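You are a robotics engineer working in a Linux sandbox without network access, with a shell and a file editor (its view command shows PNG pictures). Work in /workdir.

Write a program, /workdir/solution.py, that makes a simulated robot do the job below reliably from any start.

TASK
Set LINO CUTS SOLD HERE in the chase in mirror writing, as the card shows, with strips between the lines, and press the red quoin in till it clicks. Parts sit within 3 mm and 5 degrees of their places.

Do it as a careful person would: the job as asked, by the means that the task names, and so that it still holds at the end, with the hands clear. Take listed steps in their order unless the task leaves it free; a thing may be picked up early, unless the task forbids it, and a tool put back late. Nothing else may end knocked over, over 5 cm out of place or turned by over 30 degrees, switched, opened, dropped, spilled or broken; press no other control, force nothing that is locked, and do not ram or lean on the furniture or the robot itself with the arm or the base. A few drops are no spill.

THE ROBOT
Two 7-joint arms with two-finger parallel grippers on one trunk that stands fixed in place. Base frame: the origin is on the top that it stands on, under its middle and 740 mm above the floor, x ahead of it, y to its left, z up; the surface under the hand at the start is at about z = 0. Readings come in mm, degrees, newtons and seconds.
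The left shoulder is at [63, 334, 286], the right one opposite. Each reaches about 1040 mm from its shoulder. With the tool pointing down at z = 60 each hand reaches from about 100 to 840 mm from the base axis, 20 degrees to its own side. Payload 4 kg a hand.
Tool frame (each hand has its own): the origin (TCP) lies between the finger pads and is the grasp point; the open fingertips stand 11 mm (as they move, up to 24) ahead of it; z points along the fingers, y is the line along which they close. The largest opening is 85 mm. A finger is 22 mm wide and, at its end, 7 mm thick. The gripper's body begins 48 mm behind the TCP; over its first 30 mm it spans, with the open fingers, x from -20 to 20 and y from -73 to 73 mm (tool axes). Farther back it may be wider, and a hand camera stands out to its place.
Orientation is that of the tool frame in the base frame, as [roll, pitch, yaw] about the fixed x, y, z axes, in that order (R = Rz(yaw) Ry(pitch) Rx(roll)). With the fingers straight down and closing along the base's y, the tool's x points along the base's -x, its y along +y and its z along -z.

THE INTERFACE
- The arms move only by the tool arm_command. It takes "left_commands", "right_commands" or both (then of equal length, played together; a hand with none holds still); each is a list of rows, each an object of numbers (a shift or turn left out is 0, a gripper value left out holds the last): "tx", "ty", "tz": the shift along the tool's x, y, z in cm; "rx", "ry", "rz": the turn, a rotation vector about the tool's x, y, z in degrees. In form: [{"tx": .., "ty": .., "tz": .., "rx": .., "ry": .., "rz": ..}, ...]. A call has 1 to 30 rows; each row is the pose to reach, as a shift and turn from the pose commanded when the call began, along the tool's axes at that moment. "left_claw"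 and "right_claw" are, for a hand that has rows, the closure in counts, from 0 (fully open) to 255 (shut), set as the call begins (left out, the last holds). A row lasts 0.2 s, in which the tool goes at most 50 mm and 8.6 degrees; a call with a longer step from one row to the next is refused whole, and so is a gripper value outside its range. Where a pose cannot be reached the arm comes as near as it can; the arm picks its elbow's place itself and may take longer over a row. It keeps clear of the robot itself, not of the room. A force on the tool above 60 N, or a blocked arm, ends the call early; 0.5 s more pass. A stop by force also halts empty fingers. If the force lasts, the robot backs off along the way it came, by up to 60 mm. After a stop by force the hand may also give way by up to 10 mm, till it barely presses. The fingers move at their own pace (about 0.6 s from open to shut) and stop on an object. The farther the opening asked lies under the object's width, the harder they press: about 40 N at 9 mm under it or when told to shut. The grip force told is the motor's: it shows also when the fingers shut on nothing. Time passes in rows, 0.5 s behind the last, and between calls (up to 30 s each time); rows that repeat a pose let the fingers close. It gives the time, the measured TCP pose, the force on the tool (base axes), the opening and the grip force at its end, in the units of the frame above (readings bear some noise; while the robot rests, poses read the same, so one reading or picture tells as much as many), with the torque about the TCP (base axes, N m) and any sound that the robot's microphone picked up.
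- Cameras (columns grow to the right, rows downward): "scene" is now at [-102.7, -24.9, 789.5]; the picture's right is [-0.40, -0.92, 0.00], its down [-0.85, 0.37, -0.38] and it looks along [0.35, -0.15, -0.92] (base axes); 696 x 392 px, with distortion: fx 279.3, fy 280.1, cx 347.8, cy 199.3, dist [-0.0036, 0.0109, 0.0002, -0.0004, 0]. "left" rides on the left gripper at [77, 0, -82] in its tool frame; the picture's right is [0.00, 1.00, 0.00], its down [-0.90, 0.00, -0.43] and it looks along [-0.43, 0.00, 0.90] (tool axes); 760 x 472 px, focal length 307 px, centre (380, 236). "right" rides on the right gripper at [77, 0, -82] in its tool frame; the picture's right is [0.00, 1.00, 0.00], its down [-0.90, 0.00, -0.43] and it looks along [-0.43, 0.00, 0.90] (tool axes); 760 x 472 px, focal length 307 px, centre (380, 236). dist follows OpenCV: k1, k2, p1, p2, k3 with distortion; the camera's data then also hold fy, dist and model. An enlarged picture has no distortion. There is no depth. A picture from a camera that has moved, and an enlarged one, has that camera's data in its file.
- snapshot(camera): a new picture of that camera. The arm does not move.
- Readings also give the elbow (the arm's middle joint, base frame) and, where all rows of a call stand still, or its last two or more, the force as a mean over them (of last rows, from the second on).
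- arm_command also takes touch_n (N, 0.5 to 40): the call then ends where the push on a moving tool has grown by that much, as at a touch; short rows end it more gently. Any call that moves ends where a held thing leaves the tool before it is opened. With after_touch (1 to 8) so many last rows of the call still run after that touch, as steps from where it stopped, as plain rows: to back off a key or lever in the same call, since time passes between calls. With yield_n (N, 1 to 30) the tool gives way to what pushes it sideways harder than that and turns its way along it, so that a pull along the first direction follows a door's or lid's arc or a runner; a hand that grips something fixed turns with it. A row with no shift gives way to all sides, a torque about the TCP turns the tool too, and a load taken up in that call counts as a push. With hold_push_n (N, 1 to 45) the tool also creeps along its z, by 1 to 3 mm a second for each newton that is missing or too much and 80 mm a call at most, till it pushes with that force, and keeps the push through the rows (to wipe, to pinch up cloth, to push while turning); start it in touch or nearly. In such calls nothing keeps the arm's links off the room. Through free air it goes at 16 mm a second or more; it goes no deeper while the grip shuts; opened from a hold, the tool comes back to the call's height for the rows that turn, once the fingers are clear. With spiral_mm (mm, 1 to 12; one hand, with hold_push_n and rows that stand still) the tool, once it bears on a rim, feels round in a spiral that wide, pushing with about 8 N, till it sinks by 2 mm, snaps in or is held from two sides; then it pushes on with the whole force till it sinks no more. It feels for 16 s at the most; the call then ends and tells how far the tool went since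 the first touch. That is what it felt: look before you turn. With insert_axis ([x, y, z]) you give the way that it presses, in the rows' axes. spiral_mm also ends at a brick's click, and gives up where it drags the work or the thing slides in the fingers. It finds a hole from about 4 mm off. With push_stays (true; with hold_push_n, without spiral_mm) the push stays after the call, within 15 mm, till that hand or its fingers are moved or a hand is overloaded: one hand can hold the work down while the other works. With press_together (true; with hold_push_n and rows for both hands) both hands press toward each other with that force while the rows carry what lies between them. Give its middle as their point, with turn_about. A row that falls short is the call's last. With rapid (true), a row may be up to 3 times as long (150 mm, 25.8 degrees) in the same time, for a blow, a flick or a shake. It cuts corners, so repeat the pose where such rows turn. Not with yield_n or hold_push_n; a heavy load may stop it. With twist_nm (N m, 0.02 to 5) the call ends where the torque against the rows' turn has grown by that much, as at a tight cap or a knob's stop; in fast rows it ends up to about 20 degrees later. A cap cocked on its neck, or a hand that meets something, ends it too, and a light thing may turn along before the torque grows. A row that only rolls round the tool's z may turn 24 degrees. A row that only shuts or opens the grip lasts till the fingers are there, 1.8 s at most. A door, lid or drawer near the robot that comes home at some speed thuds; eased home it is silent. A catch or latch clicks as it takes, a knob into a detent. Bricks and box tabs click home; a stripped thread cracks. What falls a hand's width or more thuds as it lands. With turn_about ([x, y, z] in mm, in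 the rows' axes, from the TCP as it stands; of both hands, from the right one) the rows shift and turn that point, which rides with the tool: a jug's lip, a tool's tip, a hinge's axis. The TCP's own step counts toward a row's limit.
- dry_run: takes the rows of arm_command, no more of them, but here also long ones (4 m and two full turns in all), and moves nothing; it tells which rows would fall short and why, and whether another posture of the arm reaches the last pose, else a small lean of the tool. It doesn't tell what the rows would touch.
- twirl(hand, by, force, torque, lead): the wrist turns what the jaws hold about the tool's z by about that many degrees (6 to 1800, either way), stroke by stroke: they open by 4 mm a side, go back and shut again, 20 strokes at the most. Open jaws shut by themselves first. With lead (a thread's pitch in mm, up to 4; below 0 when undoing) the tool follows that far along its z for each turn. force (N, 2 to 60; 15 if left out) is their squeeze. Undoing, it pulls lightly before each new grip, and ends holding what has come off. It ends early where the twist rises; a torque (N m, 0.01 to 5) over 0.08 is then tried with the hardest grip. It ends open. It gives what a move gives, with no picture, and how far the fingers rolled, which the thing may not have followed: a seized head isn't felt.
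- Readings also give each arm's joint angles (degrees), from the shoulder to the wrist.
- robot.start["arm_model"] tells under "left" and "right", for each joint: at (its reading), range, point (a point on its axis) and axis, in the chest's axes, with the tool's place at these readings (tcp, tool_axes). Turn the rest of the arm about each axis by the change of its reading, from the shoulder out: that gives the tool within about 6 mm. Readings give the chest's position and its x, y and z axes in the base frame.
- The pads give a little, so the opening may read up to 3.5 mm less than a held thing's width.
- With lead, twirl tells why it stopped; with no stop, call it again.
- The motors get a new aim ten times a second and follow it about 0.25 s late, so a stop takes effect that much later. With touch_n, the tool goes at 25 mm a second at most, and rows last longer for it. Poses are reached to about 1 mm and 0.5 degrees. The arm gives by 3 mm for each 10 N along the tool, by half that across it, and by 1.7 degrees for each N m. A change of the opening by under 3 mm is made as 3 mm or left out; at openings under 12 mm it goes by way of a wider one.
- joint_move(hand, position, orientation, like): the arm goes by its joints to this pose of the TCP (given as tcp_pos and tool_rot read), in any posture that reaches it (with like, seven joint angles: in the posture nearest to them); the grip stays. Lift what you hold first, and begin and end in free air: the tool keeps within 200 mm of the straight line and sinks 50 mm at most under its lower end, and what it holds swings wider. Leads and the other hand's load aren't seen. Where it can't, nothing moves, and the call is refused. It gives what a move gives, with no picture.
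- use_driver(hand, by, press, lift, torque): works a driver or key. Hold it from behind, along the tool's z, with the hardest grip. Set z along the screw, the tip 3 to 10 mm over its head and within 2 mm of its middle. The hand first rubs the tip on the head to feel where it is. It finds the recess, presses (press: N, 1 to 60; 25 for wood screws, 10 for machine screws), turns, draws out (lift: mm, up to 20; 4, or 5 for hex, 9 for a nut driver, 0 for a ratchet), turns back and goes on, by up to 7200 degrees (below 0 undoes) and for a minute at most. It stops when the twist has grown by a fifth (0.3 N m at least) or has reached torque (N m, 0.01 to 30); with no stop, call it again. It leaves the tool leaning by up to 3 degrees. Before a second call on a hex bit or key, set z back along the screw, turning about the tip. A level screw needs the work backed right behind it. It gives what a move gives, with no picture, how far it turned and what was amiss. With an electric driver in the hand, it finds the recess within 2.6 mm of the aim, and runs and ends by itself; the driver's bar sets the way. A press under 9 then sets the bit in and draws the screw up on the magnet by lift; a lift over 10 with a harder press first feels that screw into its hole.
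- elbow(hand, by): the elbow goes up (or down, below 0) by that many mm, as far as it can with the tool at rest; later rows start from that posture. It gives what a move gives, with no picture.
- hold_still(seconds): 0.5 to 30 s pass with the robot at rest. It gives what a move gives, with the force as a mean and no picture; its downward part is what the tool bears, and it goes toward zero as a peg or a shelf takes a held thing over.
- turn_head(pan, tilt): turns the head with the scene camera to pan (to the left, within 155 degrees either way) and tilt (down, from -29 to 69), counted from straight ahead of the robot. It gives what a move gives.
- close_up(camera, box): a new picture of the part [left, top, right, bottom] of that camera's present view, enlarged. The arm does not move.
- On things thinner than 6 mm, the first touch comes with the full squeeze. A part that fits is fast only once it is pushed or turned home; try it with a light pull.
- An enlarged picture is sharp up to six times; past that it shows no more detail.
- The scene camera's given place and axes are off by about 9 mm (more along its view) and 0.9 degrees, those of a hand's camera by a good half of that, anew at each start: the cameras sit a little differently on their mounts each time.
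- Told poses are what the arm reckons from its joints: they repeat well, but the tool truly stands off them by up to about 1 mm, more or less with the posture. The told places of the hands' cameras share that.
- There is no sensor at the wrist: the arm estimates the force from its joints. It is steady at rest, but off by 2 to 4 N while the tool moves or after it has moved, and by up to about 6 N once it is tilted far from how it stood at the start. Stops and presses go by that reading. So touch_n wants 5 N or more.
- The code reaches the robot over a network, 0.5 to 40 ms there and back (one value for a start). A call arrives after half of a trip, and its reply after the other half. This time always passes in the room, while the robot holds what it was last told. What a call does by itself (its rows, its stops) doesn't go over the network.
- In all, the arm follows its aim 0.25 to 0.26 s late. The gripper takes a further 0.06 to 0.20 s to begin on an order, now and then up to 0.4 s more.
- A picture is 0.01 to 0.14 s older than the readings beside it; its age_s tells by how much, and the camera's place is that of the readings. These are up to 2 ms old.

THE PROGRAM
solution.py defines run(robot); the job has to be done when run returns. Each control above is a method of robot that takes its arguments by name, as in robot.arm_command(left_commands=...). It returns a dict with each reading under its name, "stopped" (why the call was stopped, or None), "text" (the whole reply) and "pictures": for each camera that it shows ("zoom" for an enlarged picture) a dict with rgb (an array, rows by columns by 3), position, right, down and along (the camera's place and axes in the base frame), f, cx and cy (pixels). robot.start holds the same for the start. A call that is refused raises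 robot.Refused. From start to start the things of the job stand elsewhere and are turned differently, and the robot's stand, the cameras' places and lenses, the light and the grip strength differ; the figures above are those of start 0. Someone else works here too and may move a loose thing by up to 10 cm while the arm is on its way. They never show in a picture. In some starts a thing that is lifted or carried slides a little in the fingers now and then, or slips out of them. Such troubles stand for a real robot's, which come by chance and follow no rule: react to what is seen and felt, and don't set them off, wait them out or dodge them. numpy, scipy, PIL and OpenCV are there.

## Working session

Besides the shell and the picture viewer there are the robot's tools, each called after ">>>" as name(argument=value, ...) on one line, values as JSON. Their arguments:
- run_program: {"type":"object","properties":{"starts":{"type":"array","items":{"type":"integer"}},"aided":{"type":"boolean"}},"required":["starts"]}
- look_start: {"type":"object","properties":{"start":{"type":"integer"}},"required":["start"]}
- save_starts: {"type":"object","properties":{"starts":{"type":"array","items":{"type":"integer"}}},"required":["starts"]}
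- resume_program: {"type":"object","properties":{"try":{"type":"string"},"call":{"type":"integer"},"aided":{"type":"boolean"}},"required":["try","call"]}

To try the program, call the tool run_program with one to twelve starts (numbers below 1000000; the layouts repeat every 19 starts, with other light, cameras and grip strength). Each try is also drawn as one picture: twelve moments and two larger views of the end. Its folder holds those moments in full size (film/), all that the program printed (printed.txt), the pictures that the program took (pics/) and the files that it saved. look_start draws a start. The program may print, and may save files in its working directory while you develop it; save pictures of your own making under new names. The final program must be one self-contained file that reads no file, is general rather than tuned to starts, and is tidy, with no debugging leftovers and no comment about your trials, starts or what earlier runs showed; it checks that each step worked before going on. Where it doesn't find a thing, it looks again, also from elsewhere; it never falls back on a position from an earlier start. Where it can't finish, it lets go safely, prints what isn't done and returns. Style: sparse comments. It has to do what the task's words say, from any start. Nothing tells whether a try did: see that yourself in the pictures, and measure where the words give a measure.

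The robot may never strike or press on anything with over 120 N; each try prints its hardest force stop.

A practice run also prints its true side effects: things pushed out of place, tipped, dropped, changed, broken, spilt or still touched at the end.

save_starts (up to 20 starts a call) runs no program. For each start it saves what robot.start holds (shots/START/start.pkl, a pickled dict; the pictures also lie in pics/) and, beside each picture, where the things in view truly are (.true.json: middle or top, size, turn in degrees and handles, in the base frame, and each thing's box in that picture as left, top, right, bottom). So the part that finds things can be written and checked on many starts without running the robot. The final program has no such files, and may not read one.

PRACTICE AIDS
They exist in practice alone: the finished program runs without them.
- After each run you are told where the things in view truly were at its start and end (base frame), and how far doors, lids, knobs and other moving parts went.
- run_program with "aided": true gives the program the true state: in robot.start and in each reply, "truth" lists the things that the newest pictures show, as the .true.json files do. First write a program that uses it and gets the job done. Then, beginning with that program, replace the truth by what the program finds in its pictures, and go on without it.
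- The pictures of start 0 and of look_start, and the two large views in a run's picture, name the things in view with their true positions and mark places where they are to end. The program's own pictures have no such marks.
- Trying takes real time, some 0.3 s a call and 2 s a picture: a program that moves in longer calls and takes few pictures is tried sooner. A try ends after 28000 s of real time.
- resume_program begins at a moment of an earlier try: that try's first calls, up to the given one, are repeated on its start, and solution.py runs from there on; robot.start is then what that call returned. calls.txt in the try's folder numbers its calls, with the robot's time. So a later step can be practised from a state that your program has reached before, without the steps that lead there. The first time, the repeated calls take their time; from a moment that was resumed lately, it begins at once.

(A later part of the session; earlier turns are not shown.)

```bash
cd /workdir && ls -la . dev dev/src runs && cat dev/src/a_model.py
```

```text
.:
total 36
drwxr-xr-x  7 agent agent 4096 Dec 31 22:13 .
drwxr-xr-x 22 root  root  4096 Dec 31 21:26 ..
drwxr-xr-x  3 agent agent 4096 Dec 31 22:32 dev
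drwxr-xr-x  2 agent agent 4096 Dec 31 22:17 pics
drwxr-xr-x  7 agent agent 4096 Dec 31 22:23 runs
drwxr-xr-x 21 agent agent 4096 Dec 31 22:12 shots
-rw-r--r--  1 agent agent 4329 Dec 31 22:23 solution.py
drwxr-xr-x  3 agent agent 4096 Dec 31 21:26 start0

dev:
total 52
drwxr-xr-x 3 agent agent 4096 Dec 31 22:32 .
drwxr-xr-x 7 agent agent 4096 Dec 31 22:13 ..
-rw-r--r-- 1 agent agent 2074 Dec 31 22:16 base.py
-rw-r--r-- 1 agent agent 1960 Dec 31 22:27 col.py
-rw-r--r-- 1 agent agent 3409 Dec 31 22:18 fit0.py
-rw-r--r-- 1 agent agent 3622 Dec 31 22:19 fit1.py
-rw-r--r-- 1 agent agent 3597 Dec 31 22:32 fit2.py
-rw-r--r-- 1 agent agent 1843 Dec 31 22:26 gl.py
-rw-r--r-- 1 agent agent 1224 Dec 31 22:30 lib.py
drwxr-xr-x 2 agent agent 4096 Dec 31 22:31 src
-rw-r--r-- 1 agent agent 1611 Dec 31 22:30 t1.py
-rw-r--r-- 1 agent agent 1667 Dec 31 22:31 t2.py
-rw-r--r-- 1 agent agent  650 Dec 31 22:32 t3.py

dev/src:
total 32
drwxr-xr-x 2 agent agent  4096 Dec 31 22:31 .
drwxr-xr-x 3 agent agent  4096 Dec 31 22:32 ..
-rw-r--r-- 1 agent agent  7590 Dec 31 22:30 a_model.py
-rw-r--r-- 1 agent agent 15134 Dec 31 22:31 b_vision.py

runs:
total 28
drwxr-xr-x 7 agent agent 4096 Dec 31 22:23 .
drwxr-xr-x 7 agent agent 4096 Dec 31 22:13 ..
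drwxr-xr-x 3 agent agent 4096 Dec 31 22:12 002_start1
drwxr-xr-x 4 agent agent 4096 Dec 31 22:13 003_start6
drwxr-xr-x 4 agent agent 4096 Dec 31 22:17 004_start6
drwxr-xr-x 4 agent agent 4096 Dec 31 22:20 005_start6
drwxr-xr-x 4 agent agent 4096 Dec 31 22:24 006_start6
"""Sets LINO CUTS SOLD HERE in the chase, strips between the lines, and presses the quoin in.

Lengths are in mm and angles in degrees; poses are 4x4 matrices. A part's frame lies in the
middle of its underside, with y toward the top of its letter. The chase's y points to its handle.
"""
from functools import lru_cache
from itertools import product

import cv2
import numpy as np
from scipy.ndimage import gaussian_filter1d, maximum_filter
from scipy.optimize import least_squares
from scipy.spatial.transform import Rotation

LINES = ("LINO", "CUTS", "SOLD", "HERE")
WIDTH = dict(C=25, D=26, E=23, H=28, I=16, L=24, N=32, O=28, R=26, S=22, T=25, U=28)
BODY, FACE, STROKE = 20.0, 23.0, 4.4
SIZE = {letter: (width, 30, BODY) for letter, width in WIDTH.items()}
SIZE.update(strip=(100, 16, 12), quoin=(100, 22, 12))
KNOB = (40, 12, 32)
SYMMETRIC = ("H", "I", "N", "O", "S", "strip", "quoin")
OUTER, INNER, RIM, BED = (64.5, 109.8), (50.8, 96.1), 18.0, 6.0
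MARK, HANDLE = -74.3, 142.0
BOARDS, LEAN = dict(sheet=(416, 298), card=(200, 328)), 30.0
DOWN = np.diag([-1.0, 1.0, -1.0, 1.0])


class Trouble(Exception):
    """A step did not work."""


# ---------------------------------------------------------------- geometry

def frame(x=0.0, y=0.0, z=0.0, yaw=0.0, pitch=0.0, roll=0.0):
    pose = np.eye(4)
    pose[:3, :3] = Rotation.from_euler("xyz", [roll, pitch, yaw], degrees=True).as_matrix()
    pose[:3, 3] = x, y, z
    return pose


def twist(vector):
    pose = frame(*vector[:3])
    pose[:3, :3] = Rotation.from_rotvec(vector[3:], degrees=True).as_matrix()
    return pose


def untwist(pose):
    return np.r_[pose[:3, 3], Rotation.from_matrix(pose[:3, :3]).as_rotvec(degrees=True)]


def relative(base, pose):
    return np.linalg.inv(base) @ pose


def apply(pose, points):
    return np.asarray(points, float) @ pose[:3, :3].T + pose[:3, 3]


def yaw_of(pose):
    return np.degrees(np.arctan2(pose[1, 0], pose[0, 0]))


def apart(a, b):
    return np.linalg.norm(a[:2, 3] - b[:2, 3])


def wrap(angle):
    return (angle + 180) % 360 - 180


def unit(vectors):
    return vectors / np.maximum(np.linalg.norm(vectors, axis=-1, keepdims=True), 1e-9)


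def ramp(value, low, high):
    return np.clip((value - low) / (high - low), 0, 1)


def box_distance(points, low, high):
    outside = np.maximum(np.asarray(low) - points, points - np.asarray(high))
    return np.linalg.norm(np.maximum(outside, 0), axis=-1) + np.minimum(outside.max(-1), 0)


def fingertip(gap):
    """How far the fingertips stand ahead of the TCP at this opening."""
    return np.sqrt(57.15 ** 2 - (gap / 2 - 4.9) ** 2) - 32.4


# ---------------------------------------------------------------- shapes of the parts

def arc(x, y, rx, ry, start, end):
    angles = np.radians(np.linspace(start, end, 13))
    return list(zip(x + rx * np.cos(angles), y + ry * np.sin(angles)))


def strokes(letter):
    """Middle lines of a letter as it is seen on its block, that is mirrored."""
    a, h, top = WIDTH[letter] / 2 - 4.7, 10.3, 12.5
    side = a + STROKE / 2
    stem, left = [(a, -top), (a, top)], [(-a, -top), (-a, top)]
    hook = [(-6.75, 6.7)] + arc(0, 5.15, a, 5.15, 135, -90)
    bow = [(-8.4, 5.6)] + arc(0, 2.5, a, a, 130, 0)
    return {
        "C": [bow + [(x, -y) for x, y in bow[::-1]]],
        "D": [stem, [(a, h)] + arc(0, 2, a, a, 90, 180) + arc(0, -2, a, a, 180, 270) + [(a, -h)]],
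        "E": [stem, [(a, h), (-side, h)], [(a, 0), (-6.3, 0)], [(a, -h), (-side, -h)]],
        "H": [stem, left, [(-a, 0), (a, 0)]],
        "I": [[(0, -top), (0, top)]],
        "L": [stem, [(a, -h), (-side, -h)]],
        "N": [stem, left, [(-a, -10.5), (a, 10.5)]],
        "O": [arc(0, 1, a, a, 0, 180) + arc(0, -1, a, a, 180, 360) + [(a, 1)]],
        "R": [stem, [(a, h)] + arc(-2.3, 4.7, 5.6, 5.6, 90, 270) + [(a, -0.9)], [(0, -0.9), (-8.8, -11.3)]],
        "S": [hook + [(-x, -y) for x, y in hook[-2::-1]]],
        "T": [[(-side, h), (side, h)], [(0, h), (0, -top)]],
        "U": [[(-a, top)] + arc(0, -1, a, a, 180, 360) + [(a, top)]],
    }[letter]


@lru_cache(None)
def glyph(letter):
    """The letter as a picture of 0.1 mm a pixel; rows run along y and the middle is at 200."""
    picture = np.zeros((401, 401), np.uint8)
    y, x = (np.mgrid[:401, :401] - 200) / 10
    for line in strokes(letter):
        line = np.array(line)
        for start, end in zip(line, line[1:]):
            u, v = unit(end - start)
            along = (x - start[0]) * u + (y - start[1]) * v
            across = (x - start[0]) * v - (y - start[1]) * u
            picture[(along >= 0) & (along <= np.linalg.norm(end - start)) & (abs(across) <= STROKE / 2)] = 1
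        for joint in line[1:-1]:
            picture[np.hypot(x - joint[0], y - joint[1]) <= STROKE / 2] = 1
    return picture.astype(np.float32)


def sample(picture, pixels):
    maps = np.asarray(pixels, np.float32).reshape(-1, pixels.shape[-2], 2)
    values = cv2.remap(picture, maps, None, cv2.INTER_LINEAR, borderMode=cv2.BORDER_REPLICATE)
    return values.reshape(pixels.shape[:-1] + picture.shape[2:])


# Mixes of red, green and blue that rise across an edge, going outward.
INTO_WOOD, OFF_WOOD, OFF_RED = (1, -0.2, -0.8), (-1, 0.8, 0.2), (-1, 1.2, 0)
INTO_GREEN, LIGHTER, DARKER = (-0.5, 1, -0.5), (0.33, 0.33, 0.33), (-0.33, -0.33, -0.33)


def edge(points, normals, near, far, mix):
    """Rows of x, y, the normal, the edge's height on a side facing the camera or away, and the mix."""
    return np.c_[points, normals, np.tile([near, far, *mix], (len(points), 1))]


def rectangle(half_x, half_y, step):
    points, normals = [], []
    for sign in (-1, 1):
        for x in np.linspace(1.5 - half_x, half_x - 1.5, max(8, int(2 * half_x / step))):
            points.append((x, sign * half_y)), normals.append((0, sign))
        for y in np.linspace(1.5 - half_y, half_y - 1.5, max(8, int(2 * half_y / step))):
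            points.append((sign * half_x, y)), normals.append((sign, 0))
    return np.array(points), np.array(normals, float)


@lru_cache(None)
def letter_edges(letter):
    soft = cv2.GaussianBlur(glyph(letter), (0, 0), 3)
    contours = cv2.findContours((soft > 0.5).astype(np.uint8), cv2.RETR_LIST, cv2.CHAIN_APPROX_NONE)[0]
    pixels = np.vstack([contour[::8, 0] for contour in contours])
    column, row = pixels.T
    slope = np.stack([part[row, column] for part in np.gradient(soft)[::-1]], axis=1)
    steep = np.linalg.norm(slope, axis=1)
    points = (pixels - unit(slope) * ((soft[row, column] - 0.5) / steep)[:, None] - 200) / 10
    return edge(points, -unit(slope), BODY, FACE, INTO_WOOD)[steep > 0.93 * np.median(steep)]


@lru_cache(None)
def part_edges(kind):
    x, y, z = SIZE[kind]
    if kind in WIDTH:
        return np.vstack([letter_edges(kind), edge(*rectangle(x / 2, y / 2, 1.5), 0, z, OFF_WOOD)])
    points, normals = rectangle(x / 2, y / 2, 1.5)
    keep = (abs(points[:, 0]) > 30) | (kind == "strip")
    return edge(points[keep], normals[keep], 0, z, OFF_RED)


def chase_edges(filled_to=INNER[1]):
    points, normals = rectangle(*OUTER, 2.5)
    free = (normals[:, 1] < 1) | (abs(points[:, 0]) > 40)
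    outer = edge(points[free], normals[free], 0, RIM, INTO_GREEN)
    points, normals = rectangle(*INNER, 2.5)
    free = (points[:, 1] > MARK) & ((points[:, 1] < filled_to - 25) | (filled_to >= INNER[1]))
    return np.vstack([outer, edge(points[free], normals[free], np.nan, RIM, LIGHTER)])


def on_board(across, up):
    across, up = np.broadcast_arrays(across, up)
    return np.stack([across, up * np.sin(np.radians(LEAN)), 3 + up * np.cos(np.radians(LEAN))], axis=-1)
```

```bash
cd /workdir && cat dev/src/b_vision.py && cat dev/lib.py && cat dev/base.py
```

```text
# ---------------------------------------------------------------- vision

def white_balance(rgb):
    """Gains that bring the green table to a standard colour; None if too little of it shows."""
    pixels = cv2.blur(rgb, (3, 3))[::3, ::3].reshape(-1, 3).astype(np.float32)
    red, green, blue = pixels.T
    table = (green > 1.05 * red) & (green > 1.06 * blue) & (green > 30)
    if table.mean() < 0.08:
        return None
    return (np.array([135, 160, 128]) / np.median(pixels[table], axis=0)).astype(np.float32)


def colours(rgb):
    """Soft masks of the colours that matter."""
    red, green, blue = np.moveaxis(rgb + 4, -1, 0)
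    a, b = np.log(red / green), np.log(blue / green)
    table = np.minimum(ramp(-a, 0.05, 0.11), ramp(-b, 0.06, 0.14))
    warm = ramp(a - b, 0.25, 0.45)
    grey = (1 - table) * (1 - warm)
    reddish, crimson = ramp(a, 0.3, 0.38), ramp(a + b, 0.35, 0.55)
    return dict(table=table, wood=warm * (1 - reddish), strip=reddish * (1 - crimson), quoin=crimson,
                grey=grey, dark=grey * ramp(-green, -175, -145), paper=grey * ramp(green, 105, 145), bright=red / 255)


class View:
    """A picture with its camera, corrected by `fix` in the camera's own axes."""

    def __init__(self, picture, fix, gains):
        self.rgb = picture["rgb"].astype(np.float32) * gains
        self.told = frame(*picture["position"])
        self.told[:3, :3] = np.column_stack([picture[axis] for axis in ("right", "down", "along")])
        self.pose = self.told @ twist(fix)
        self.focal = np.array([picture["f"], picture.get("fy", picture["f"])])
        self.centre = np.array([picture["cx"], picture["cy"]]) - 0.5
        self.radial = picture.get("dist", (0, 0))[:2]
        self.clear = np.zeros(self.rgb.shape[:2], np.float32)
        self.clear[2:-2, 2:-2] = 1

    def project(self, points, pose=None):
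        pose = self.pose if pose is None else pose
        local = (points - pose[:3, 3]) @ pose[:3, :3]
        flat = local[..., :2] / np.maximum(local[..., 2:], 1)
        squared = np.minimum((flat ** 2).sum(-1, keepdims=True), 3)
        flat = flat * (1 + self.radial[0] * squared + self.radial[1] * squared ** 2)
        return np.clip(flat * self.focal + self.centre, -9000, 9000)

    def mask_fingers(self, tool, gap):
        tip = fingertip(gap)
        profile = [(11, 0, tip), (11, 8, tip), (11, 16, tip - 12), (14, 0, tip - 38), (14, 24, tip - 36)]
        links = [(20, 12 - gap / 2, -55), (20, 75 - gap / 2, -55), (16, 0, tip - 40), (16, 28, tip - 36)]
        for side, shape in product((-1, 1), (profile, links)):
            corners = [(s * x, side * (gap / 2 + y), z) for x, y, z in shape for s in (-1, 1)]
            hull = cv2.convexHull(self.project(apply(tool, corners)).astype(np.int32))
            cv2.fillConvexPoly(self.clear, hull, 0)

    def shows(self, points):
        return sample(self.clear, self.project(np.atleast_2d(points))) > 0.99

    def grain(self, point):
        """Millimetres to a pixel at this point."""
        return max((point - self.pose[:3, 3]) @ self.pose[:3, 2], 1) / self.focal[0]

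    def from_above(self, centre, cells, step):
        """Colour masks of the level plane through `centre`; rows run along y, columns along x."""
        ticks = [np.arange(-n, n + 1) * step for n in np.broadcast_to(cells, 2)]
        x, y = np.meshgrid(*ticks)
        points = np.dstack([x, y, 0 * x]) + centre
        pixels = self.project(points)
        soft = cv2.GaussianBlur(self.rgb, (0, 0), float(np.clip(0.35 * step / self.grain(centre), 0.5, 4)))
        seen = sample(self.clear, pixels)
        masks = {name: mask * seen for name, mask in colours(sample(soft, pixels)).items()}
        return dict(masks, seen=seen, points=points)

    def edge_points(self, edges, pose, reach):
        """Looks for the model's edges within `reach`: model points, their pixels, normals, share found."""
        normals = np.c_[edges[:, 2:4], np.zeros(len(edges))]
        eye = relative(pose, self.pose)[:2, 3]
        facing = ((eye - edges[:, :2]) * edges[:, 2:4]).sum(1) > 0
        model = np.c_[edges[:, :2], np.where(facing, edges[:, 4], edges[:, 5])]
        usable = np.isfinite(model[:, 2])
        model, normals, mix = model[usable], normals[usable], edges[usable, 6:]
        pixels = self.project(apply(pose, model))
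        tangent = unit(self.project(apply(pose, model + np.cross(normals, [0, 0, 1]))) - pixels)
        across = tangent[:, ::-1] * [1, -1]
        scale = ((self.project(apply(pose, model + normals)) - pixels) * across).sum(1)
        across, span = across * np.sign(scale)[:, None], np.maximum(abs(scale) * reach, 1.5)
        steps = np.arange(-2 * int(span.max(initial=0).clip(0, 60)) - 10, 0) / 2
        steps = np.r_[steps, 0, -steps[::-1]]
        line = pixels[:, None] + steps[:, None] * across[:, None]
        within = abs(steps) <= span[:, None]
        visible = ((sample(self.clear, line) > 0.99) | ~within).all(1)
        profile = sum(sample(self.rgb, line + k * tangent[:, None]) for k in (-1.5, -0.5, 0.5, 1.5)) / 4
        slope = gaussian_filter1d(np.einsum("nsc,nc->ns", profile, mix), 2.2, axis=1, order=1)
        best, rows = np.where(within, slope, -np.inf).argmax(1), np.arange(len(model))
        before, peak, after = (slope[rows, np.clip(best + k, 0, len(steps) - 1)] for k in (-1, 0, 1))
        found = visible & (peak >= before) & (peak >= after) & (peak > 0.7)
        offset = steps[best] + 0.25 * (before - after) / np.minimum(before - 2 * peak + after, -1e-6)
        return model[found], (pixels + offset[:, None] * across)[found], across[found], visible

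    def fit(self, edges, pose, reaches, freedom=(50, 50, 0, 0, 0, 30)):
        """Moves the pose so that the edges lie on the picture's; gives it and the share that agree."""
        freedom, change = np.array(freedom, float), np.zeros(6)
        grain = self.grain(pose[:3, 3])
        noise = max(0.35, 0.08 / grain)
        for reach in reaches:
            model, pixels, across, visible = self.edge_points(edges, pose @ twist(change), reach)
            if len(model) < 15:
                return pose, 0.0

            def misfit(vector):
                return ((self.project(apply(pose @ twist(vector), model)) - pixels) * across).sum(1)

            for spread in np.maximum(np.array([1, 0.5, 0.25, 0.1]) * reach / grain, 2 * noise):
                errors = misfit(change)
                jacobian = np.column_stack([(misfit(change + 0.01 * axis) - errors) / 0.01 for axis in np.eye(6)])
                weights = 0.1 / noise ** 2 / (1 + (errors / spread) ** 2) ** 2
                stiffness = 1 / np.maximum(freedom, 1e-5) ** 2
                normal = jacobian.T @ (weights[:, None] * jacobian) + np.diag(stiffness)
                change = change - np.linalg.solve(normal, jacobian.T @ (weights * errors) + stiffness * change)
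        agree = (abs(misfit(change)) < max(0.9, 0.45 / grain)).sum()
        return pose @ twist(change), agree / max(visible.sum(), 0.4 * len(visible))


def stencil(kind, x, y):
    """What the colour masks should show over a thing: (mask's name, values, where they count)."""
    def within(half_x, half_y):
        return np.minimum(ramp(half_x - abs(x), -1, 1), ramp(half_y - abs(y), -1, 1))

    if kind == "chase":
        around, whole = within(OUTER[0] + 20, OUTER[1] + 20), within(*OUTER)
        return [("table", 1 - whole, around), ("dark", whole, around - within(*INNER)),
                ("quoin", within(*INNER) * (y < MARK), whole)]
    half_x, half_y = SIZE[kind][0] / 2, SIZE[kind][1] / 2
    if kind in WIDTH:
        ink = sample(cv2.GaussianBlur(glyph(kind), (0, 0), 8), np.dstack([x, y]) * 10 + 200)
        return [("bright", 1 - ink, within(half_x - 0.5, half_y - 0.5)), ("grey", ink, np.hypot(x, y) < 20)]
    knob = within(KNOB[0] / 2 + 8, 30) * (kind == "quoin")
    return [(kind, within(half_x + 2, half_y + 2), within(half_x + 14, half_y + 14) * (1 - knob))]


@lru_cache(None)
def templates(kinds, cells, step):
    x, y = np.meshgrid(*[np.arange(-cells, cells + 1) * step] * 2)
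    labels = [(kind, yaw) for kind in kinds for yaw in range(0, 180 if kind in SYMMETRIC else 360, 5)]
    layers = {}
    for kind, yaw in labels:
        c, s = np.cos(np.radians(yaw)), np.sin(np.radians(yaw))
        for name, values, weight in stencil(kind, c * x + s * y, c * y - s * x):
            weight = weight.ravel() / weight.sum()
            values = values.ravel() - values.ravel() @ weight
            layers.setdefault(name, []).append((weight * values / np.sqrt(weight @ values ** 2), weight))
    return labels, {name: np.array(pairs, np.float32).transpose(1, 2, 0).copy() for name, pairs in layers.items()}


def match(view, kinds, centre, half, slack, step):
    """The kind and pose that correlate best with the picture near `centre`, and how well."""
    cells, shifts = round(half / step), round(slack / step)
    labels, layers = templates(kinds, cells, step)
    masks, score = view.from_above(centre, cells + shifts, step), 0
    for name, (values, weight) in layers.items():
        windows = np.lib.stride_tricks.sliding_window_view(masks[name], (2 * cells + 1,) * 2)
        windows = windows.reshape((2 * shifts + 1) ** 2, -1).astype(np.float32)
        variance = windows ** 2 @ weight - (windows @ weight) ** 2
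        score = score + windows @ values / np.sqrt(variance + 2e-3) / len(layers)
    place, best = np.unravel_index(score.argmax(), score.shape)
    row, column = divmod(place, 2 * shifts + 1)
    kind, yaw = labels[best]
    return kind, frame(centre[0] + (column - shifts) * step, centre[1] + (row - shifts) * step, 0, yaw), score.max()


def spots(view, window):
    """Places amid the table's green that have the colour of a block, a strip or the quoin."""
    low, high = window
    masks = view.from_above(np.r_[(low + high) / 2, 12], np.ceil((high - low) / 6).astype(int), 3.0)
    table = cv2.blur(masks["table"], (31, 31)) / np.maximum(cv2.blur(masks["seen"], (31, 31)), 0.2)
    found = []
    for name, least, spacing in (("wood", 0.2, 11), ("strip", 0.25, 21), ("quoin", 0.25, 21)):
        density = cv2.GaussianBlur(masks[name], (0, 0), 3)
        peaks = (density == maximum_filter(density, spacing)) & (density > least) & (table > 0.25)
        found += [(name, point) for point in masks["points"][peaks]]
    return found


class Part:
    def __init__(self, kind, pose, grain=0.0):
        self.kind, self.pose, self.grain = kind, pose, grain


def identify(view, name, point):
    """The part that lies at a spot, or None."""
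    if name == "wood":
        kind, pose, score = match(view, tuple(WIDTH), np.r_[point[:2], 21.5], 21, 13.5, 1.5)
        reaches = (2.5, 1.5, 1)
    else:
        kind, pose, score = match(view, (name,), np.r_[point[:2], 7], 66, 48, 3.0)
        reaches = (7, 4, 2, 1.2)
    if score < 0.55:
        return None
    pose, share = view.fit(part_edges(kind), pose, reaches)
    x, y, z = SIZE[kind]
    whole = view.shows(apply(pose, [(i * x / 2, j * y / 3, z) for i, j in product((-1, 1), repeat=2)]))
    if share < 0.55 or whole.sum() < 3:
        return None
    return Part(kind, pose, view.grain(pose[:3, 3]))


def find_chase(view, near=None, filled_to=INNER[1]):
    """The chase's pose, sought near a place or else at every red spot; None if it does not show."""
    if near is None:
        masks = view.from_above(np.array([450.0, 0, 6]), (130, 170), 5.0)
        density = cv2.GaussianBlur(masks["quoin"], (0, 0), 3) * cv2.blur(masks["dark"], (15, 15))
        places = masks["points"][(density == maximum_filter(density, 25)) & (density > 0.04)]
    else:
        places = [near[:3, 3]]
    matches = [match(view, ("chase",), np.r_[place[:2], 12], 150, 126, 6.0) for place in places]
    _, pose, score = max(matches, key=lambda found: found[2], default=(None, None, 0))
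    if score < 0.5:
        return None
    pose, share = view.fit(chase_edges(filled_to), pose, (9, 5, 3, 1.5))
    return pose if share > 0.45 else None


def find_boards(view):
    """Poses of the two leaning boards, from the edge where paper meets table."""
    masks = colours(cv2.GaussianBlur(view.rgb, (0, 0), 0.8))
    above = view.from_above(np.array([500.0, 0, 3]), (160, 200), 5.0)
    foot = (cv2.blur(above["paper"], (5, 5)) > 0.25) & (cv2.blur(above["table"], (5, 5)) > 0.25)
    places = above["points"][::2, ::2][foot[::2, ::2]] * [1, 1, 0]
    boards = {}
    for name, (width, height) in BOARDS.items():
        across, up = np.linspace(9 - width / 2, width / 2 - 9, 14), np.linspace(10, 0.6 * height, 7)
        sides = np.array([[-1], [1]])
        tests = [("paper", 1, on_board(across, 6)), ("table", 1, on_board(across, 0) - [0, 12, 3]),
                 ("paper", 1, on_board(sides * (width / 2 - 7), up)),
                 ("paper", -1, on_board(sides * (width / 2 + 9), up)),
                 ("quoin", 1 if name == "card" else -1, on_board(np.linspace(-45, 45, 6), 40))]

        def score(origins, yaw):
            turn = frame(yaw=yaw)
            return sum(sign * sample(masks[colour], view.project(origins[:, None] + apply(turn, points.reshape(-1, 3)))
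                                     ).mean(1) for colour, sign, points in tests)

        origins, yaws, best = places, np.arange(0, 360, 4), 0
        for _ in range(2 if len(places) else 0):
            scores = np.array([score(origins, yaw) for yaw in yaws])
            i, j = np.unravel_index(scores.argmax(), scores.shape)
            pose, best = frame(*origins[j], yaws[i]), scores.max()
            origins = origins[j] + [(x, y, 0) for x, y in product(range(-14, 15, 2), repeat=2)]
            yaws = yaws[i] + np.arange(-5, 5.1, 0.5)
        if best > (2.6 if name == "card" else 2.0):
            boards[name] = pose
    return boards


def calibrate(views, chase, chase_free):
    """The camera's correction and the chase's pose that fit the chase's edges in all the views."""
    edges = chase_edges()
    unknown, spread = np.zeros(9), np.r_[[4] * 3, [0.7] * 3, [50 if chase_free else 1e-3] * 3]

    def chase_at(values):
        return chase @ frame(values[6], values[7], 0, values[8])

    poses = [view.fit(edges, chase, (20, 12, 6, 3, 1.5), (50, 50, 5, 1, 1, 30))[0] for view in views]
    for reach in (2, 2, 1.2):
        found = [view.edge_points(edges, pose, reach)[:3] for view, pose in zip(views, poses)]

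        def misfit(values):
            errors = [((view.project(apply(chase_at(values), model), view.told @ twist(values[:6])) - pixels)
                       * across).sum(1) * view.grain(chase[:3, 3]) for view, (model, pixels, across) in zip(views, found)]
            return np.concatenate(errors)

        def cost(values):
            errors = misfit(values)
            return np.r_[errors / np.sqrt(1 + abs(errors) / 0.3), values / spread]

        unknown = least_squares(cost, unknown, x_scale=spread).x
        for view in views:
            view.pose = view.told @ twist(unknown[:6])
        poses = [view.fit(edges, chase_at(unknown), (3, 1.5))[0] for view in views]
    return unknown[:6], chase_at(unknown), np.percentile(abs(misfit(unknown)), 75)
import glob,pickle,json,time,sys
for _f in sorted(glob.glob('/workdir/dev/src/*.py')): exec(compile(open(_f).read(),_f,'exec'))
np.set_printoptions(suppress=True,precision=2,linewidth=200)
def truth(s):
    th={}
    for c in ['scene','left','right']:
        for x in json.load(open(f'/workdir/shots/{s}/pics/000_{c}.true.json'))['things']: th[(x['name'],tuple(x['centre']))]=x
    return [(x['name'].split()[1].upper() if 'letter' in x['name'] else x['name'].split()[1],frame(*x['centre'][:2],0,x['yaw'])) for x in th.values()]
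def start(s): return pickle.load(open(f'/workdir/shots/{s}/start.pkl','rb'))
def draw(im,view,pts,col=(0,0,255),s=1):
    for u,v in (view.project(pts)+.5)*s-.5: cv2.circle(im,(int(round(u*16)),int(round(v*16))),12,col,-1,cv2.LINE_AA,4)
def montage(ims,cols,name='a.png'):
    H=max(i.shape[0] for i in ims);W=max(i.shape[1] for i in ims)
    ims=[np.pad(i,((0,H-i.shape[0]),(0,W-i.shape[1]),(0,0))) for i in ims]
    while len(ims)%cols: ims.append(ims[0]*0)
    cv2.imwrite('/workdir/pics/'+name,np.vstack([np.hstack(ims[k:k+cols]) for k in range(0,len(ims),cols)]))
def loadpic(path):
    p=json.load(open(path.replace('.png','.json'))); p['rgb']=cv2.imread(path)[:,:,::-1].copy(); return p
import time
import numpy as np
import cv2
from scipy.spatial.transform import Rotation as Rot

def down(yaw, pitch=0.0):
    return Rot.from_euler('z', yaw, degrees=True).as_matrix() @ Rot.from_euler('y', pitch, degrees=True).as_matrix() @ np.diag([-1.0, 1, -1])

class B:
    def __init__(s, robot):
        s.r = robot; s.last = robot.start
    def pose(s, h):
        return np.array(s.last[h+'_tcp_pos']), Rot.from_euler('xyz', s.last[h+'_tool_rot'], degrees=True).as_matrix()
    def rows(s, h, p, R, step=40, astep=8):
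        p0, R0 = s.pose(h)
        d = R0.T @ (np.array(p) - p0); rv = np.degrees(Rot.from_matrix(R0.T @ R).as_rotvec())
        n = max(1, int(np.ceil(max(np.linalg.norm(d)/step, np.linalg.norm(rv)/astep))))
        return [dict(zip(['tx','ty','tz','rx','ry','rz'], map(float, np.r_[d/10, rv]*(i+1)/n))) for i in range(n)]
    def move(s, h, p, R, claw=None, step=40, **kw):
        rows = s.rows(h, p, R, step)
        if claw is not None: kw[h+'_claw'] = claw
        s.last = s.r.arm_command(**{h+'_commands': rows[:30]}, **kw)
        return s.last
def show(r):
    print({k:(v if k!='pictures' else {c:(p['rgb'].shape,p['f']) for c,p in v.items()}) for k,v in r.items() if k not in('arm_model',)})
import pickle
def proj(pic, P):
    d = np.atleast_2d(P) - pic['position']
    z = d @ pic['along']
    return np.c_[pic['f']*(d @ pic['right'])/z + pic['cx'], pic['f']*(d @ pic['down'])/z + pic['cy']]
CAM=np.array([77.,0,-82]); 
def campose(target, yaw, pitch, dist):
    R = down(yaw, pitch)
    al = R @ np.array([-0.431,0,0.902])
    return np.array(target) - dist*al - R @ CAM, R
LOG=[]
def keep(tag, b, h, pic):
    LOG.append(dict(tag=tag, hand=h, pos=b.last[h+'_tcp_pos'], rot=b.last[h+'_tool_rot'], q=b.last[h+'_joint angles'], gap=b.last[h+'_finger_gap'], pic=pic))
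def snap(b,h,tag):
    p=b.r.snapshot(camera=h)['pictures'][h]; keep(tag,b,h,p); return p
def zoom(b,h,tag,box):
    p=b.r.close_up(camera=h,box=[int(v) for v in box])['pictures']['zoom']; keep(tag,b,h,p); return p
def dump():
    pickle.dump(LOG,open('log.pkl','wb'))
```

```bash
cd /workdir && cat solution.py && cat dev/t1.py dev/t2.py dev/t3.py && cat runs/006_start6/calls.txt | head -50 && ls runs/004_start6/pics | head -80
```

```text
import time
import numpy as np
import cv2
from scipy.spatial.transform import Rotation as Rot

def down(yaw, pitch=0.0):
    return Rot.from_euler('z', yaw, degrees=True).as_matrix() @ Rot.from_euler('y', pitch, degrees=True).as_matrix() @ np.diag([-1.0, 1, -1])

class B:
    def __init__(s, robot):
        s.r = robot; s.last = robot.start
    def pose(s, h):
        return np.array(s.last[h+'_tcp_pos']), Rot.from_euler('xyz', s.last[h+'_tool_rot'], degrees=True).as_matrix()
    def rows(s, h, p, R, step=40, astep=8):
        p0, R0 = s.pose(h)
        d = R0.T @ (np.array(p) - p0); rv = np.degrees(Rot.from_matrix(R0.T @ R).as_rotvec())
        n = max(1, int(np.ceil(max(np.linalg.norm(d)/step, np.linalg.norm(rv)/astep))))
        return [dict(zip(['tx','ty','tz','rx','ry','rz'], map(float, np.r_[d/10, rv]*(i+1)/n))) for i in range(n)]
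    def move(s, h, p, R, claw=None, step=40, **kw):
        rows = s.rows(h, p, R, step)
        if claw is not None: kw[h+'_claw'] = claw
        s.last = s.r.arm_command(**{h+'_commands': rows[:30]}, **kw)
        return s.last
def show(r):
    print({k:(v if k!='pictures' else {c:(p['rgb'].shape,p['f']) for c,p in v.items()}) for k,v in r.items() if k not in('arm_model',)})
import pickle
def proj(pic, P):
    d = np.atleast_2d(P) - pic['position']
    z = d @ pic['along']
    return np.c_[pic['f']*(d @ pic['right'])/z + pic['cx'], pic['f']*(d @ pic['down'])/z + pic['cy']]
CAM=np.array([77.,0,-82]); 
def campose(target, yaw, pitch, dist):
    R = down(yaw, pitch)
    al = R @ np.array([-0.431,0,0.902])
    return np.array(target) - dist*al - R @ CAM, R
LOG=[]
def keep(tag, b, h, pic):
    LOG.append(dict(tag=tag, hand=h, pos=b.last[h+'_tcp_pos'], rot=b.last[h+'_tool_rot'], q=b.last[h+'_joint angles'], gap=b.last[h+'_finger_gap'], pic=pic))
def snap(b,h,tag):
    p=b.r.snapshot(camera=h)['pictures'][h]; keep(tag,b,h,p); return p
def zoom(b,h,tag,box):
    p=b.r.close_up(camera=h,box=[int(v) for v in box])['pictures']['zoom']; keep(tag,b,h,p); return p
def dump():
    pickle.dump(LOG,open('log.pkl','wb'))
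def run(robot):
    b = B(robot); h='left'
    def pr(tag):
        r=b.last; print(tag,r['clock'],r[h+'_tcp_pos'],r[h+'_tool_rot'],r[h+'_contact_force'],r[h+'_finger_gap'],r['stopped'],r[h+'_joint angles'])
    def cmd(tag,rows,**kw):
        b.last=robot.arm_command(**{h+'_commands':rows},**kw); pr(tag)
    def go(p,R,claw=None,**kw):
        b.move(h,p,R,claw,**kw); pr('go')
    go([420,250,200],down(60))
    go([420,250,200],down(150)); b.last=robot.elbow(hand=h,by=300); pr('elbow')
    go([420,250,200],down(240)); go([420,250,200],down(320)); go([420,250,200],down(170)); go([420,250,200],down(20));go([420,250,200],down(150))
    go([400,-100,200],down(150));go([330,500,200],down(150))
    p,R=campose([245,478,23],180,25.5,170); go(p+[0,0,60],R); snap(b,h,'findr')
    p,R=campose([245,478,23],0,25.5,170)
    b.last=robot.joint_move(hand=h,position=[300,478,150],orientation=[180,0,-90]); pr('jm')
    p,R=campose([245,478,23],90,25.5,190); go(p,R); zoom(b,h,'r',[280,176,480,296])
    go([450,200,150],down(90))
    h='right'
    go([400,-200,200],down(-90))
    for name,(x,y) in dict(e=(375,-80),h=(385,-12)).items():
        p,R=campose([x,y,23],-90,25.5,170); go(p,R); zoom(b,h,name,[300,186,460,286])
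    go([420,-400,80],down(-90))
    for claw in (0,120,165,210,255):
        go([420,-400,30 if claw else 18],down(-90),claw); cmd('w',[{},{},{}])
        cmd('touch%d'%claw,[{'tz':.1*k} for k in range(1,16)],touch_n=8)
        b.last=robot.hold_still(seconds=.5); pr('  hold')
        cmd('up',[{'tz':-.1}]);cmd('up',[{'tz':-.1}]);cmd('up',[{'tz':-1}])
    print(b.last['text'][-400:])
    go([400,-250,200],down(-90),165)
    go([400,-150,250],down(180))
    h='left'
    go([400,200,260],down(90)); go([400,130,230],down(90)@Rot.from_euler('y',-60,degrees=True).as_matrix()); snap(b,h,'side')
    h='right'
    go([400,-150,250],down(-90)); snap(b,'left','side')
    h='left'
    go([400,200,260],down(90))
    # push on the chase's inner side wall
    go([300,140,60],down(100),255); go([300,140,34],down(100))
    c,s=np.cos(np.radians(9.75)),np.sin(np.radians(9.75))
    for v in (30,38,40,41,42,43,45):
        go([310-s*v,123.25+c*v,34],down(99.75))
    go([310,150,34],down(99.75)); go([310,150,100],down(99.75))
    dump()
exec(open('/workdir/dev/lib.py').read())
ims=[]
for s in range(19):
    d=start(s); T=truth(s); t=time.time()
    p=d['pictures']['scene']; v=View(p,np.zeros(6),white_balance(p['rgb']))
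    ch=find_chase(v); tc=[x for k,x in T if k=='chase'][0]@frame(yaw=0)
    B=find_boards(v)
    im=p['rgb'][:,:,::-1].copy()
    for n,b in B.items():
        w,h=BOARDS[n]; cv2.polylines(im,[v.project(apply(b,on_board(np.array([-1,1,1,-1])*w/2,np.array([0,0,h,h])))).round().astype(int)],True,(255,0,0),1)
    sp=spots(v,(np.array([-200,-850]),np.array([1100,850])))
    for n,q in sp: cv2.circle(im,tuple(v.project(q).round().astype(int)),3,dict(wood=(255,255,255),strip=(255,255,0),quoin=(255,0,255))[n],-1)
    ims.append(im[:300,100:630])
    line=f'{s} chase {None if ch is None else (ch[:2,3]-apply(tc,[0,-16.3,0])[:2],round(wrap(yaw_of(ch)-yaw_of(tc)),1))} {list(B)} {time.time()-t:.1f}s'
    for h in('left','right'):
        p=d['pictures'][h]; g=white_balance(p['rgb'])
        if g is None: continue
        v=View(p,np.zeros(6),g); v.mask_fingers(frame(*d[h+'_tcp_pos'],*d[h+'_tool_rot'][::-1]),85)
        for n,q in spots(v,(np.array([-200,-850]),np.array([1100,850]))):
            P=identify(v,n,q)
            if P is None: line+=' -'+n[0]; continue
            k,x=min(T,key=lambda t:apart(t[1],P.pose))
            if apart(x,P.pose)>15: line+=' ('+P.kind+')'; continue
            e=wrap(yaw_of(P.pose)-yaw_of(x)); e=wrap(2*e)/2 if k in SYMMETRIC else e
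            line+=' '+P.kind[0]+('' if k==P.kind and abs(e)<3 else f'!!{k},{e:.0f}')
    print(line)
montage(ims[:10],3);montage(ims[10:],3,'b.png')
exec(open('/workdir/dev/lib.py').read())
L=pickle.load(open('/workdir/runs/004_start6/log.pkl','rb'))+[l for l in pickle.load(open('/workdir/runs/006_start6/log.pkl','rb')) if l['tag']=='r']
def mk(l,fix=np.zeros(6)):
    v=View(l['pic'],fix,G[l['hand']]); v.mask_fingers(frame(*l['pos'],*l['rot'][::-1]),l['gap']); return v
G={'left':white_balance(L[4]['pic']['rgb']),'right':white_balance(L[34]['pic']['rgb'])}
V=[mk(l) for l in L if l['tag']=='chase']; t=time.time()
ch=find_chase(V[0]); fix,ch,e=calibrate(V,ch,True); print(fix,untwist(ch),e,time.time()-t)
for l in L:
    if l['tag'] in('chase','chasez'):
        v=mk(l,fix); p,sh=v.fit(chase_edges(),ch,(3,1.5),(50,50,3,0,0,30)); print(untwist(relative(ch,p))[[0,1,2,5]],round(sh,2),end=' ')
print()
ims=[]
for l in L:
    if len(l['tag'])==1 or l['tag'] in('strip','quoin'):
        v=mk(l,fix if l['hand']=='left' else np.zeros(6)); c=v.pose[:3,3]+v.pose[:3,2]*(20-v.pose[2,3])/v.pose[2,2]
        Ps=[identify(v,n,q) for n,q in spots(v,(c[:2]-80,c[:2]+80))]; Ps=[P for P in Ps if P and P.kind.lower()==l['tag']]
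        if not Ps: print('none',l['tag']); continue
        P=Ps[0]; E=part_edges(P.kind); p,sh=v.fit(E,P.pose,(1,1),(3,3,3,0,0,3))
        m,px,ac,vis=v.edge_points(E,p,1); r=((v.project(apply(p,m))-px)*ac).sum(1)*v.grain(p[:3,3])
        print(P.kind,untwist(p)[[0,1,2,5]],round(sh,2),np.percentile(r,[2,25,50,75,98]))
        if P.kind=='quoin':
            im=l['pic']['rgb'][:,:,::-1].copy(); draw(im,v,apply(p,m),(0,255,0))
            for z in (12,KNOB[2]): draw(im,v,apply(p,np.c_[rectangle(20,6,2)[0],np.full(56,z)]),(255,0,0))
            ims.append(im[60:400,120:620])
montage(ims,2)
exec(open('/workdir/dev/lib.py').read())
L=pickle.load(open('/workdir/runs/004_start6/log.pkl','rb'))
g=white_balance(L[34]['pic']['rgb'])
V=[View(l['pic'],np.zeros(6),g) for l in L if l['tag']=='quoin']
# hand-picked knob top corners, per view
for h in (10,11,12,13,14,15):
  for w in (21,22,23):
    SIZE['quoin']=(100,w,h); part_edges.cache_clear(); out=[]
    for v in V:
        E=part_edges('quoin'); p,sh=v.fit(E,frame(361,-208.7,0,70.7),(5,3,2,1.5,1.5),(50,50,5,0,0,30))
        m,px,ac,vis=v.edge_points(E,p,2); r=((v.project(apply(p,m))-px)*ac).sum(1)*v.grain(p[:3,3]); out+=[p[2,3],np.abs(r).mean()]
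    if w==22: print(h,w,np.array(out))
1 2.2 s arm_command
2 5.1 s arm_command
3 5.9 s elbow
4 8.9 s arm_command
5 11.6 s arm_command
6 15.9 s arm_command
7 20.3 s arm_command
8 24.2 s arm_command
9 26.7 s arm_command
10 30.6 s arm_command
11 32.9 s arm_command
12 33.0 s snapshot
13 35.2 s joint_move
14 36.6 s arm_command
15 36.6 s close_up
16 39.9 s arm_command
17 42.3 s arm_command
18 43.0 s arm_command
19 43.1 s close_up
20 43.8 s arm_command
21 43.9 s close_up
22 45.4 s arm_command
23 46.1 s arm_command
24 47.3 s arm_command
25 50.8 s arm_command
26 51.8 s hold_still
27 52.6 s arm_command
28 53.3 s arm_command
29 54.0 s arm_command
30 55.2 s arm_command
31 56.4 s arm_command
32 60.7 s arm_command
33 61.7 s hold_still
34 62.4 s arm_command
35 63.1 s arm_command
36 63.9 s arm_command
37 65.9 s arm_command
38 67.0 s arm_command
39 70.5 s arm_command
40 71.6 s hold_still
41 72.3 s arm_command
42 73.0 s arm_command
43 73.8 s arm_command
44 74.5 s arm_command
45 75.6 s arm_command
46 79.3 s arm_command
47 80.3 s hold_still
48 81.2 s arm_command
49 82.1 s arm_command
50 82.8 s arm_command
000_left.json
000_left.png
000_right.json
000_right.png
000_scene.json
000_scene.png
006_left.json
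006_left.png
007_zoom.json
007_zoom.png
008_zoom.json
008_zoom.png
009_zoom.json
009_zoom.png
012_left.json
012_left.png
013_zoom.json
013_zoom.png
016_left.json
016_left.png
017_zoom.json
017_zoom.png
021_left.json
021_left.png
022_zoom.json
022_zoom.png
026_left.json
026_left.png
027_zoom.json
027_zoom.png
030_left.json
030_left.png
031_zoom.json
031_zoom.png
035_left.json
035_left.png
036_zoom.json
036_zoom.png
040_left.json
040_left.png
041_zoom.json
041_zoom.png
044_zoom.json
044_zoom.png
048_zoom.json
048_zoom.png
051_zoom.json
051_zoom.png
055_zoom.json
055_zoom.png
058_zoom.json
058_zoom.png
064_zoom.json
064_zoom.png
067_zoom.json
067_zoom.png
071_zoom.json
071_zoom.png
074_zoom.json
074_zoom.png
077_zoom.json
077_zoom.png
081_zoom.json
081_zoom.png
084_zoom.json
084_zoom.png
087_zoom.json
087_zoom.png
091_zoom.json
091_zoom.png
095_zoom.json
095_zoom.png
098_zoom.json
098_zoom.png
104_right.json
104_right.png
107_right.json
107_right.png
111_right.json
111_right.png
```

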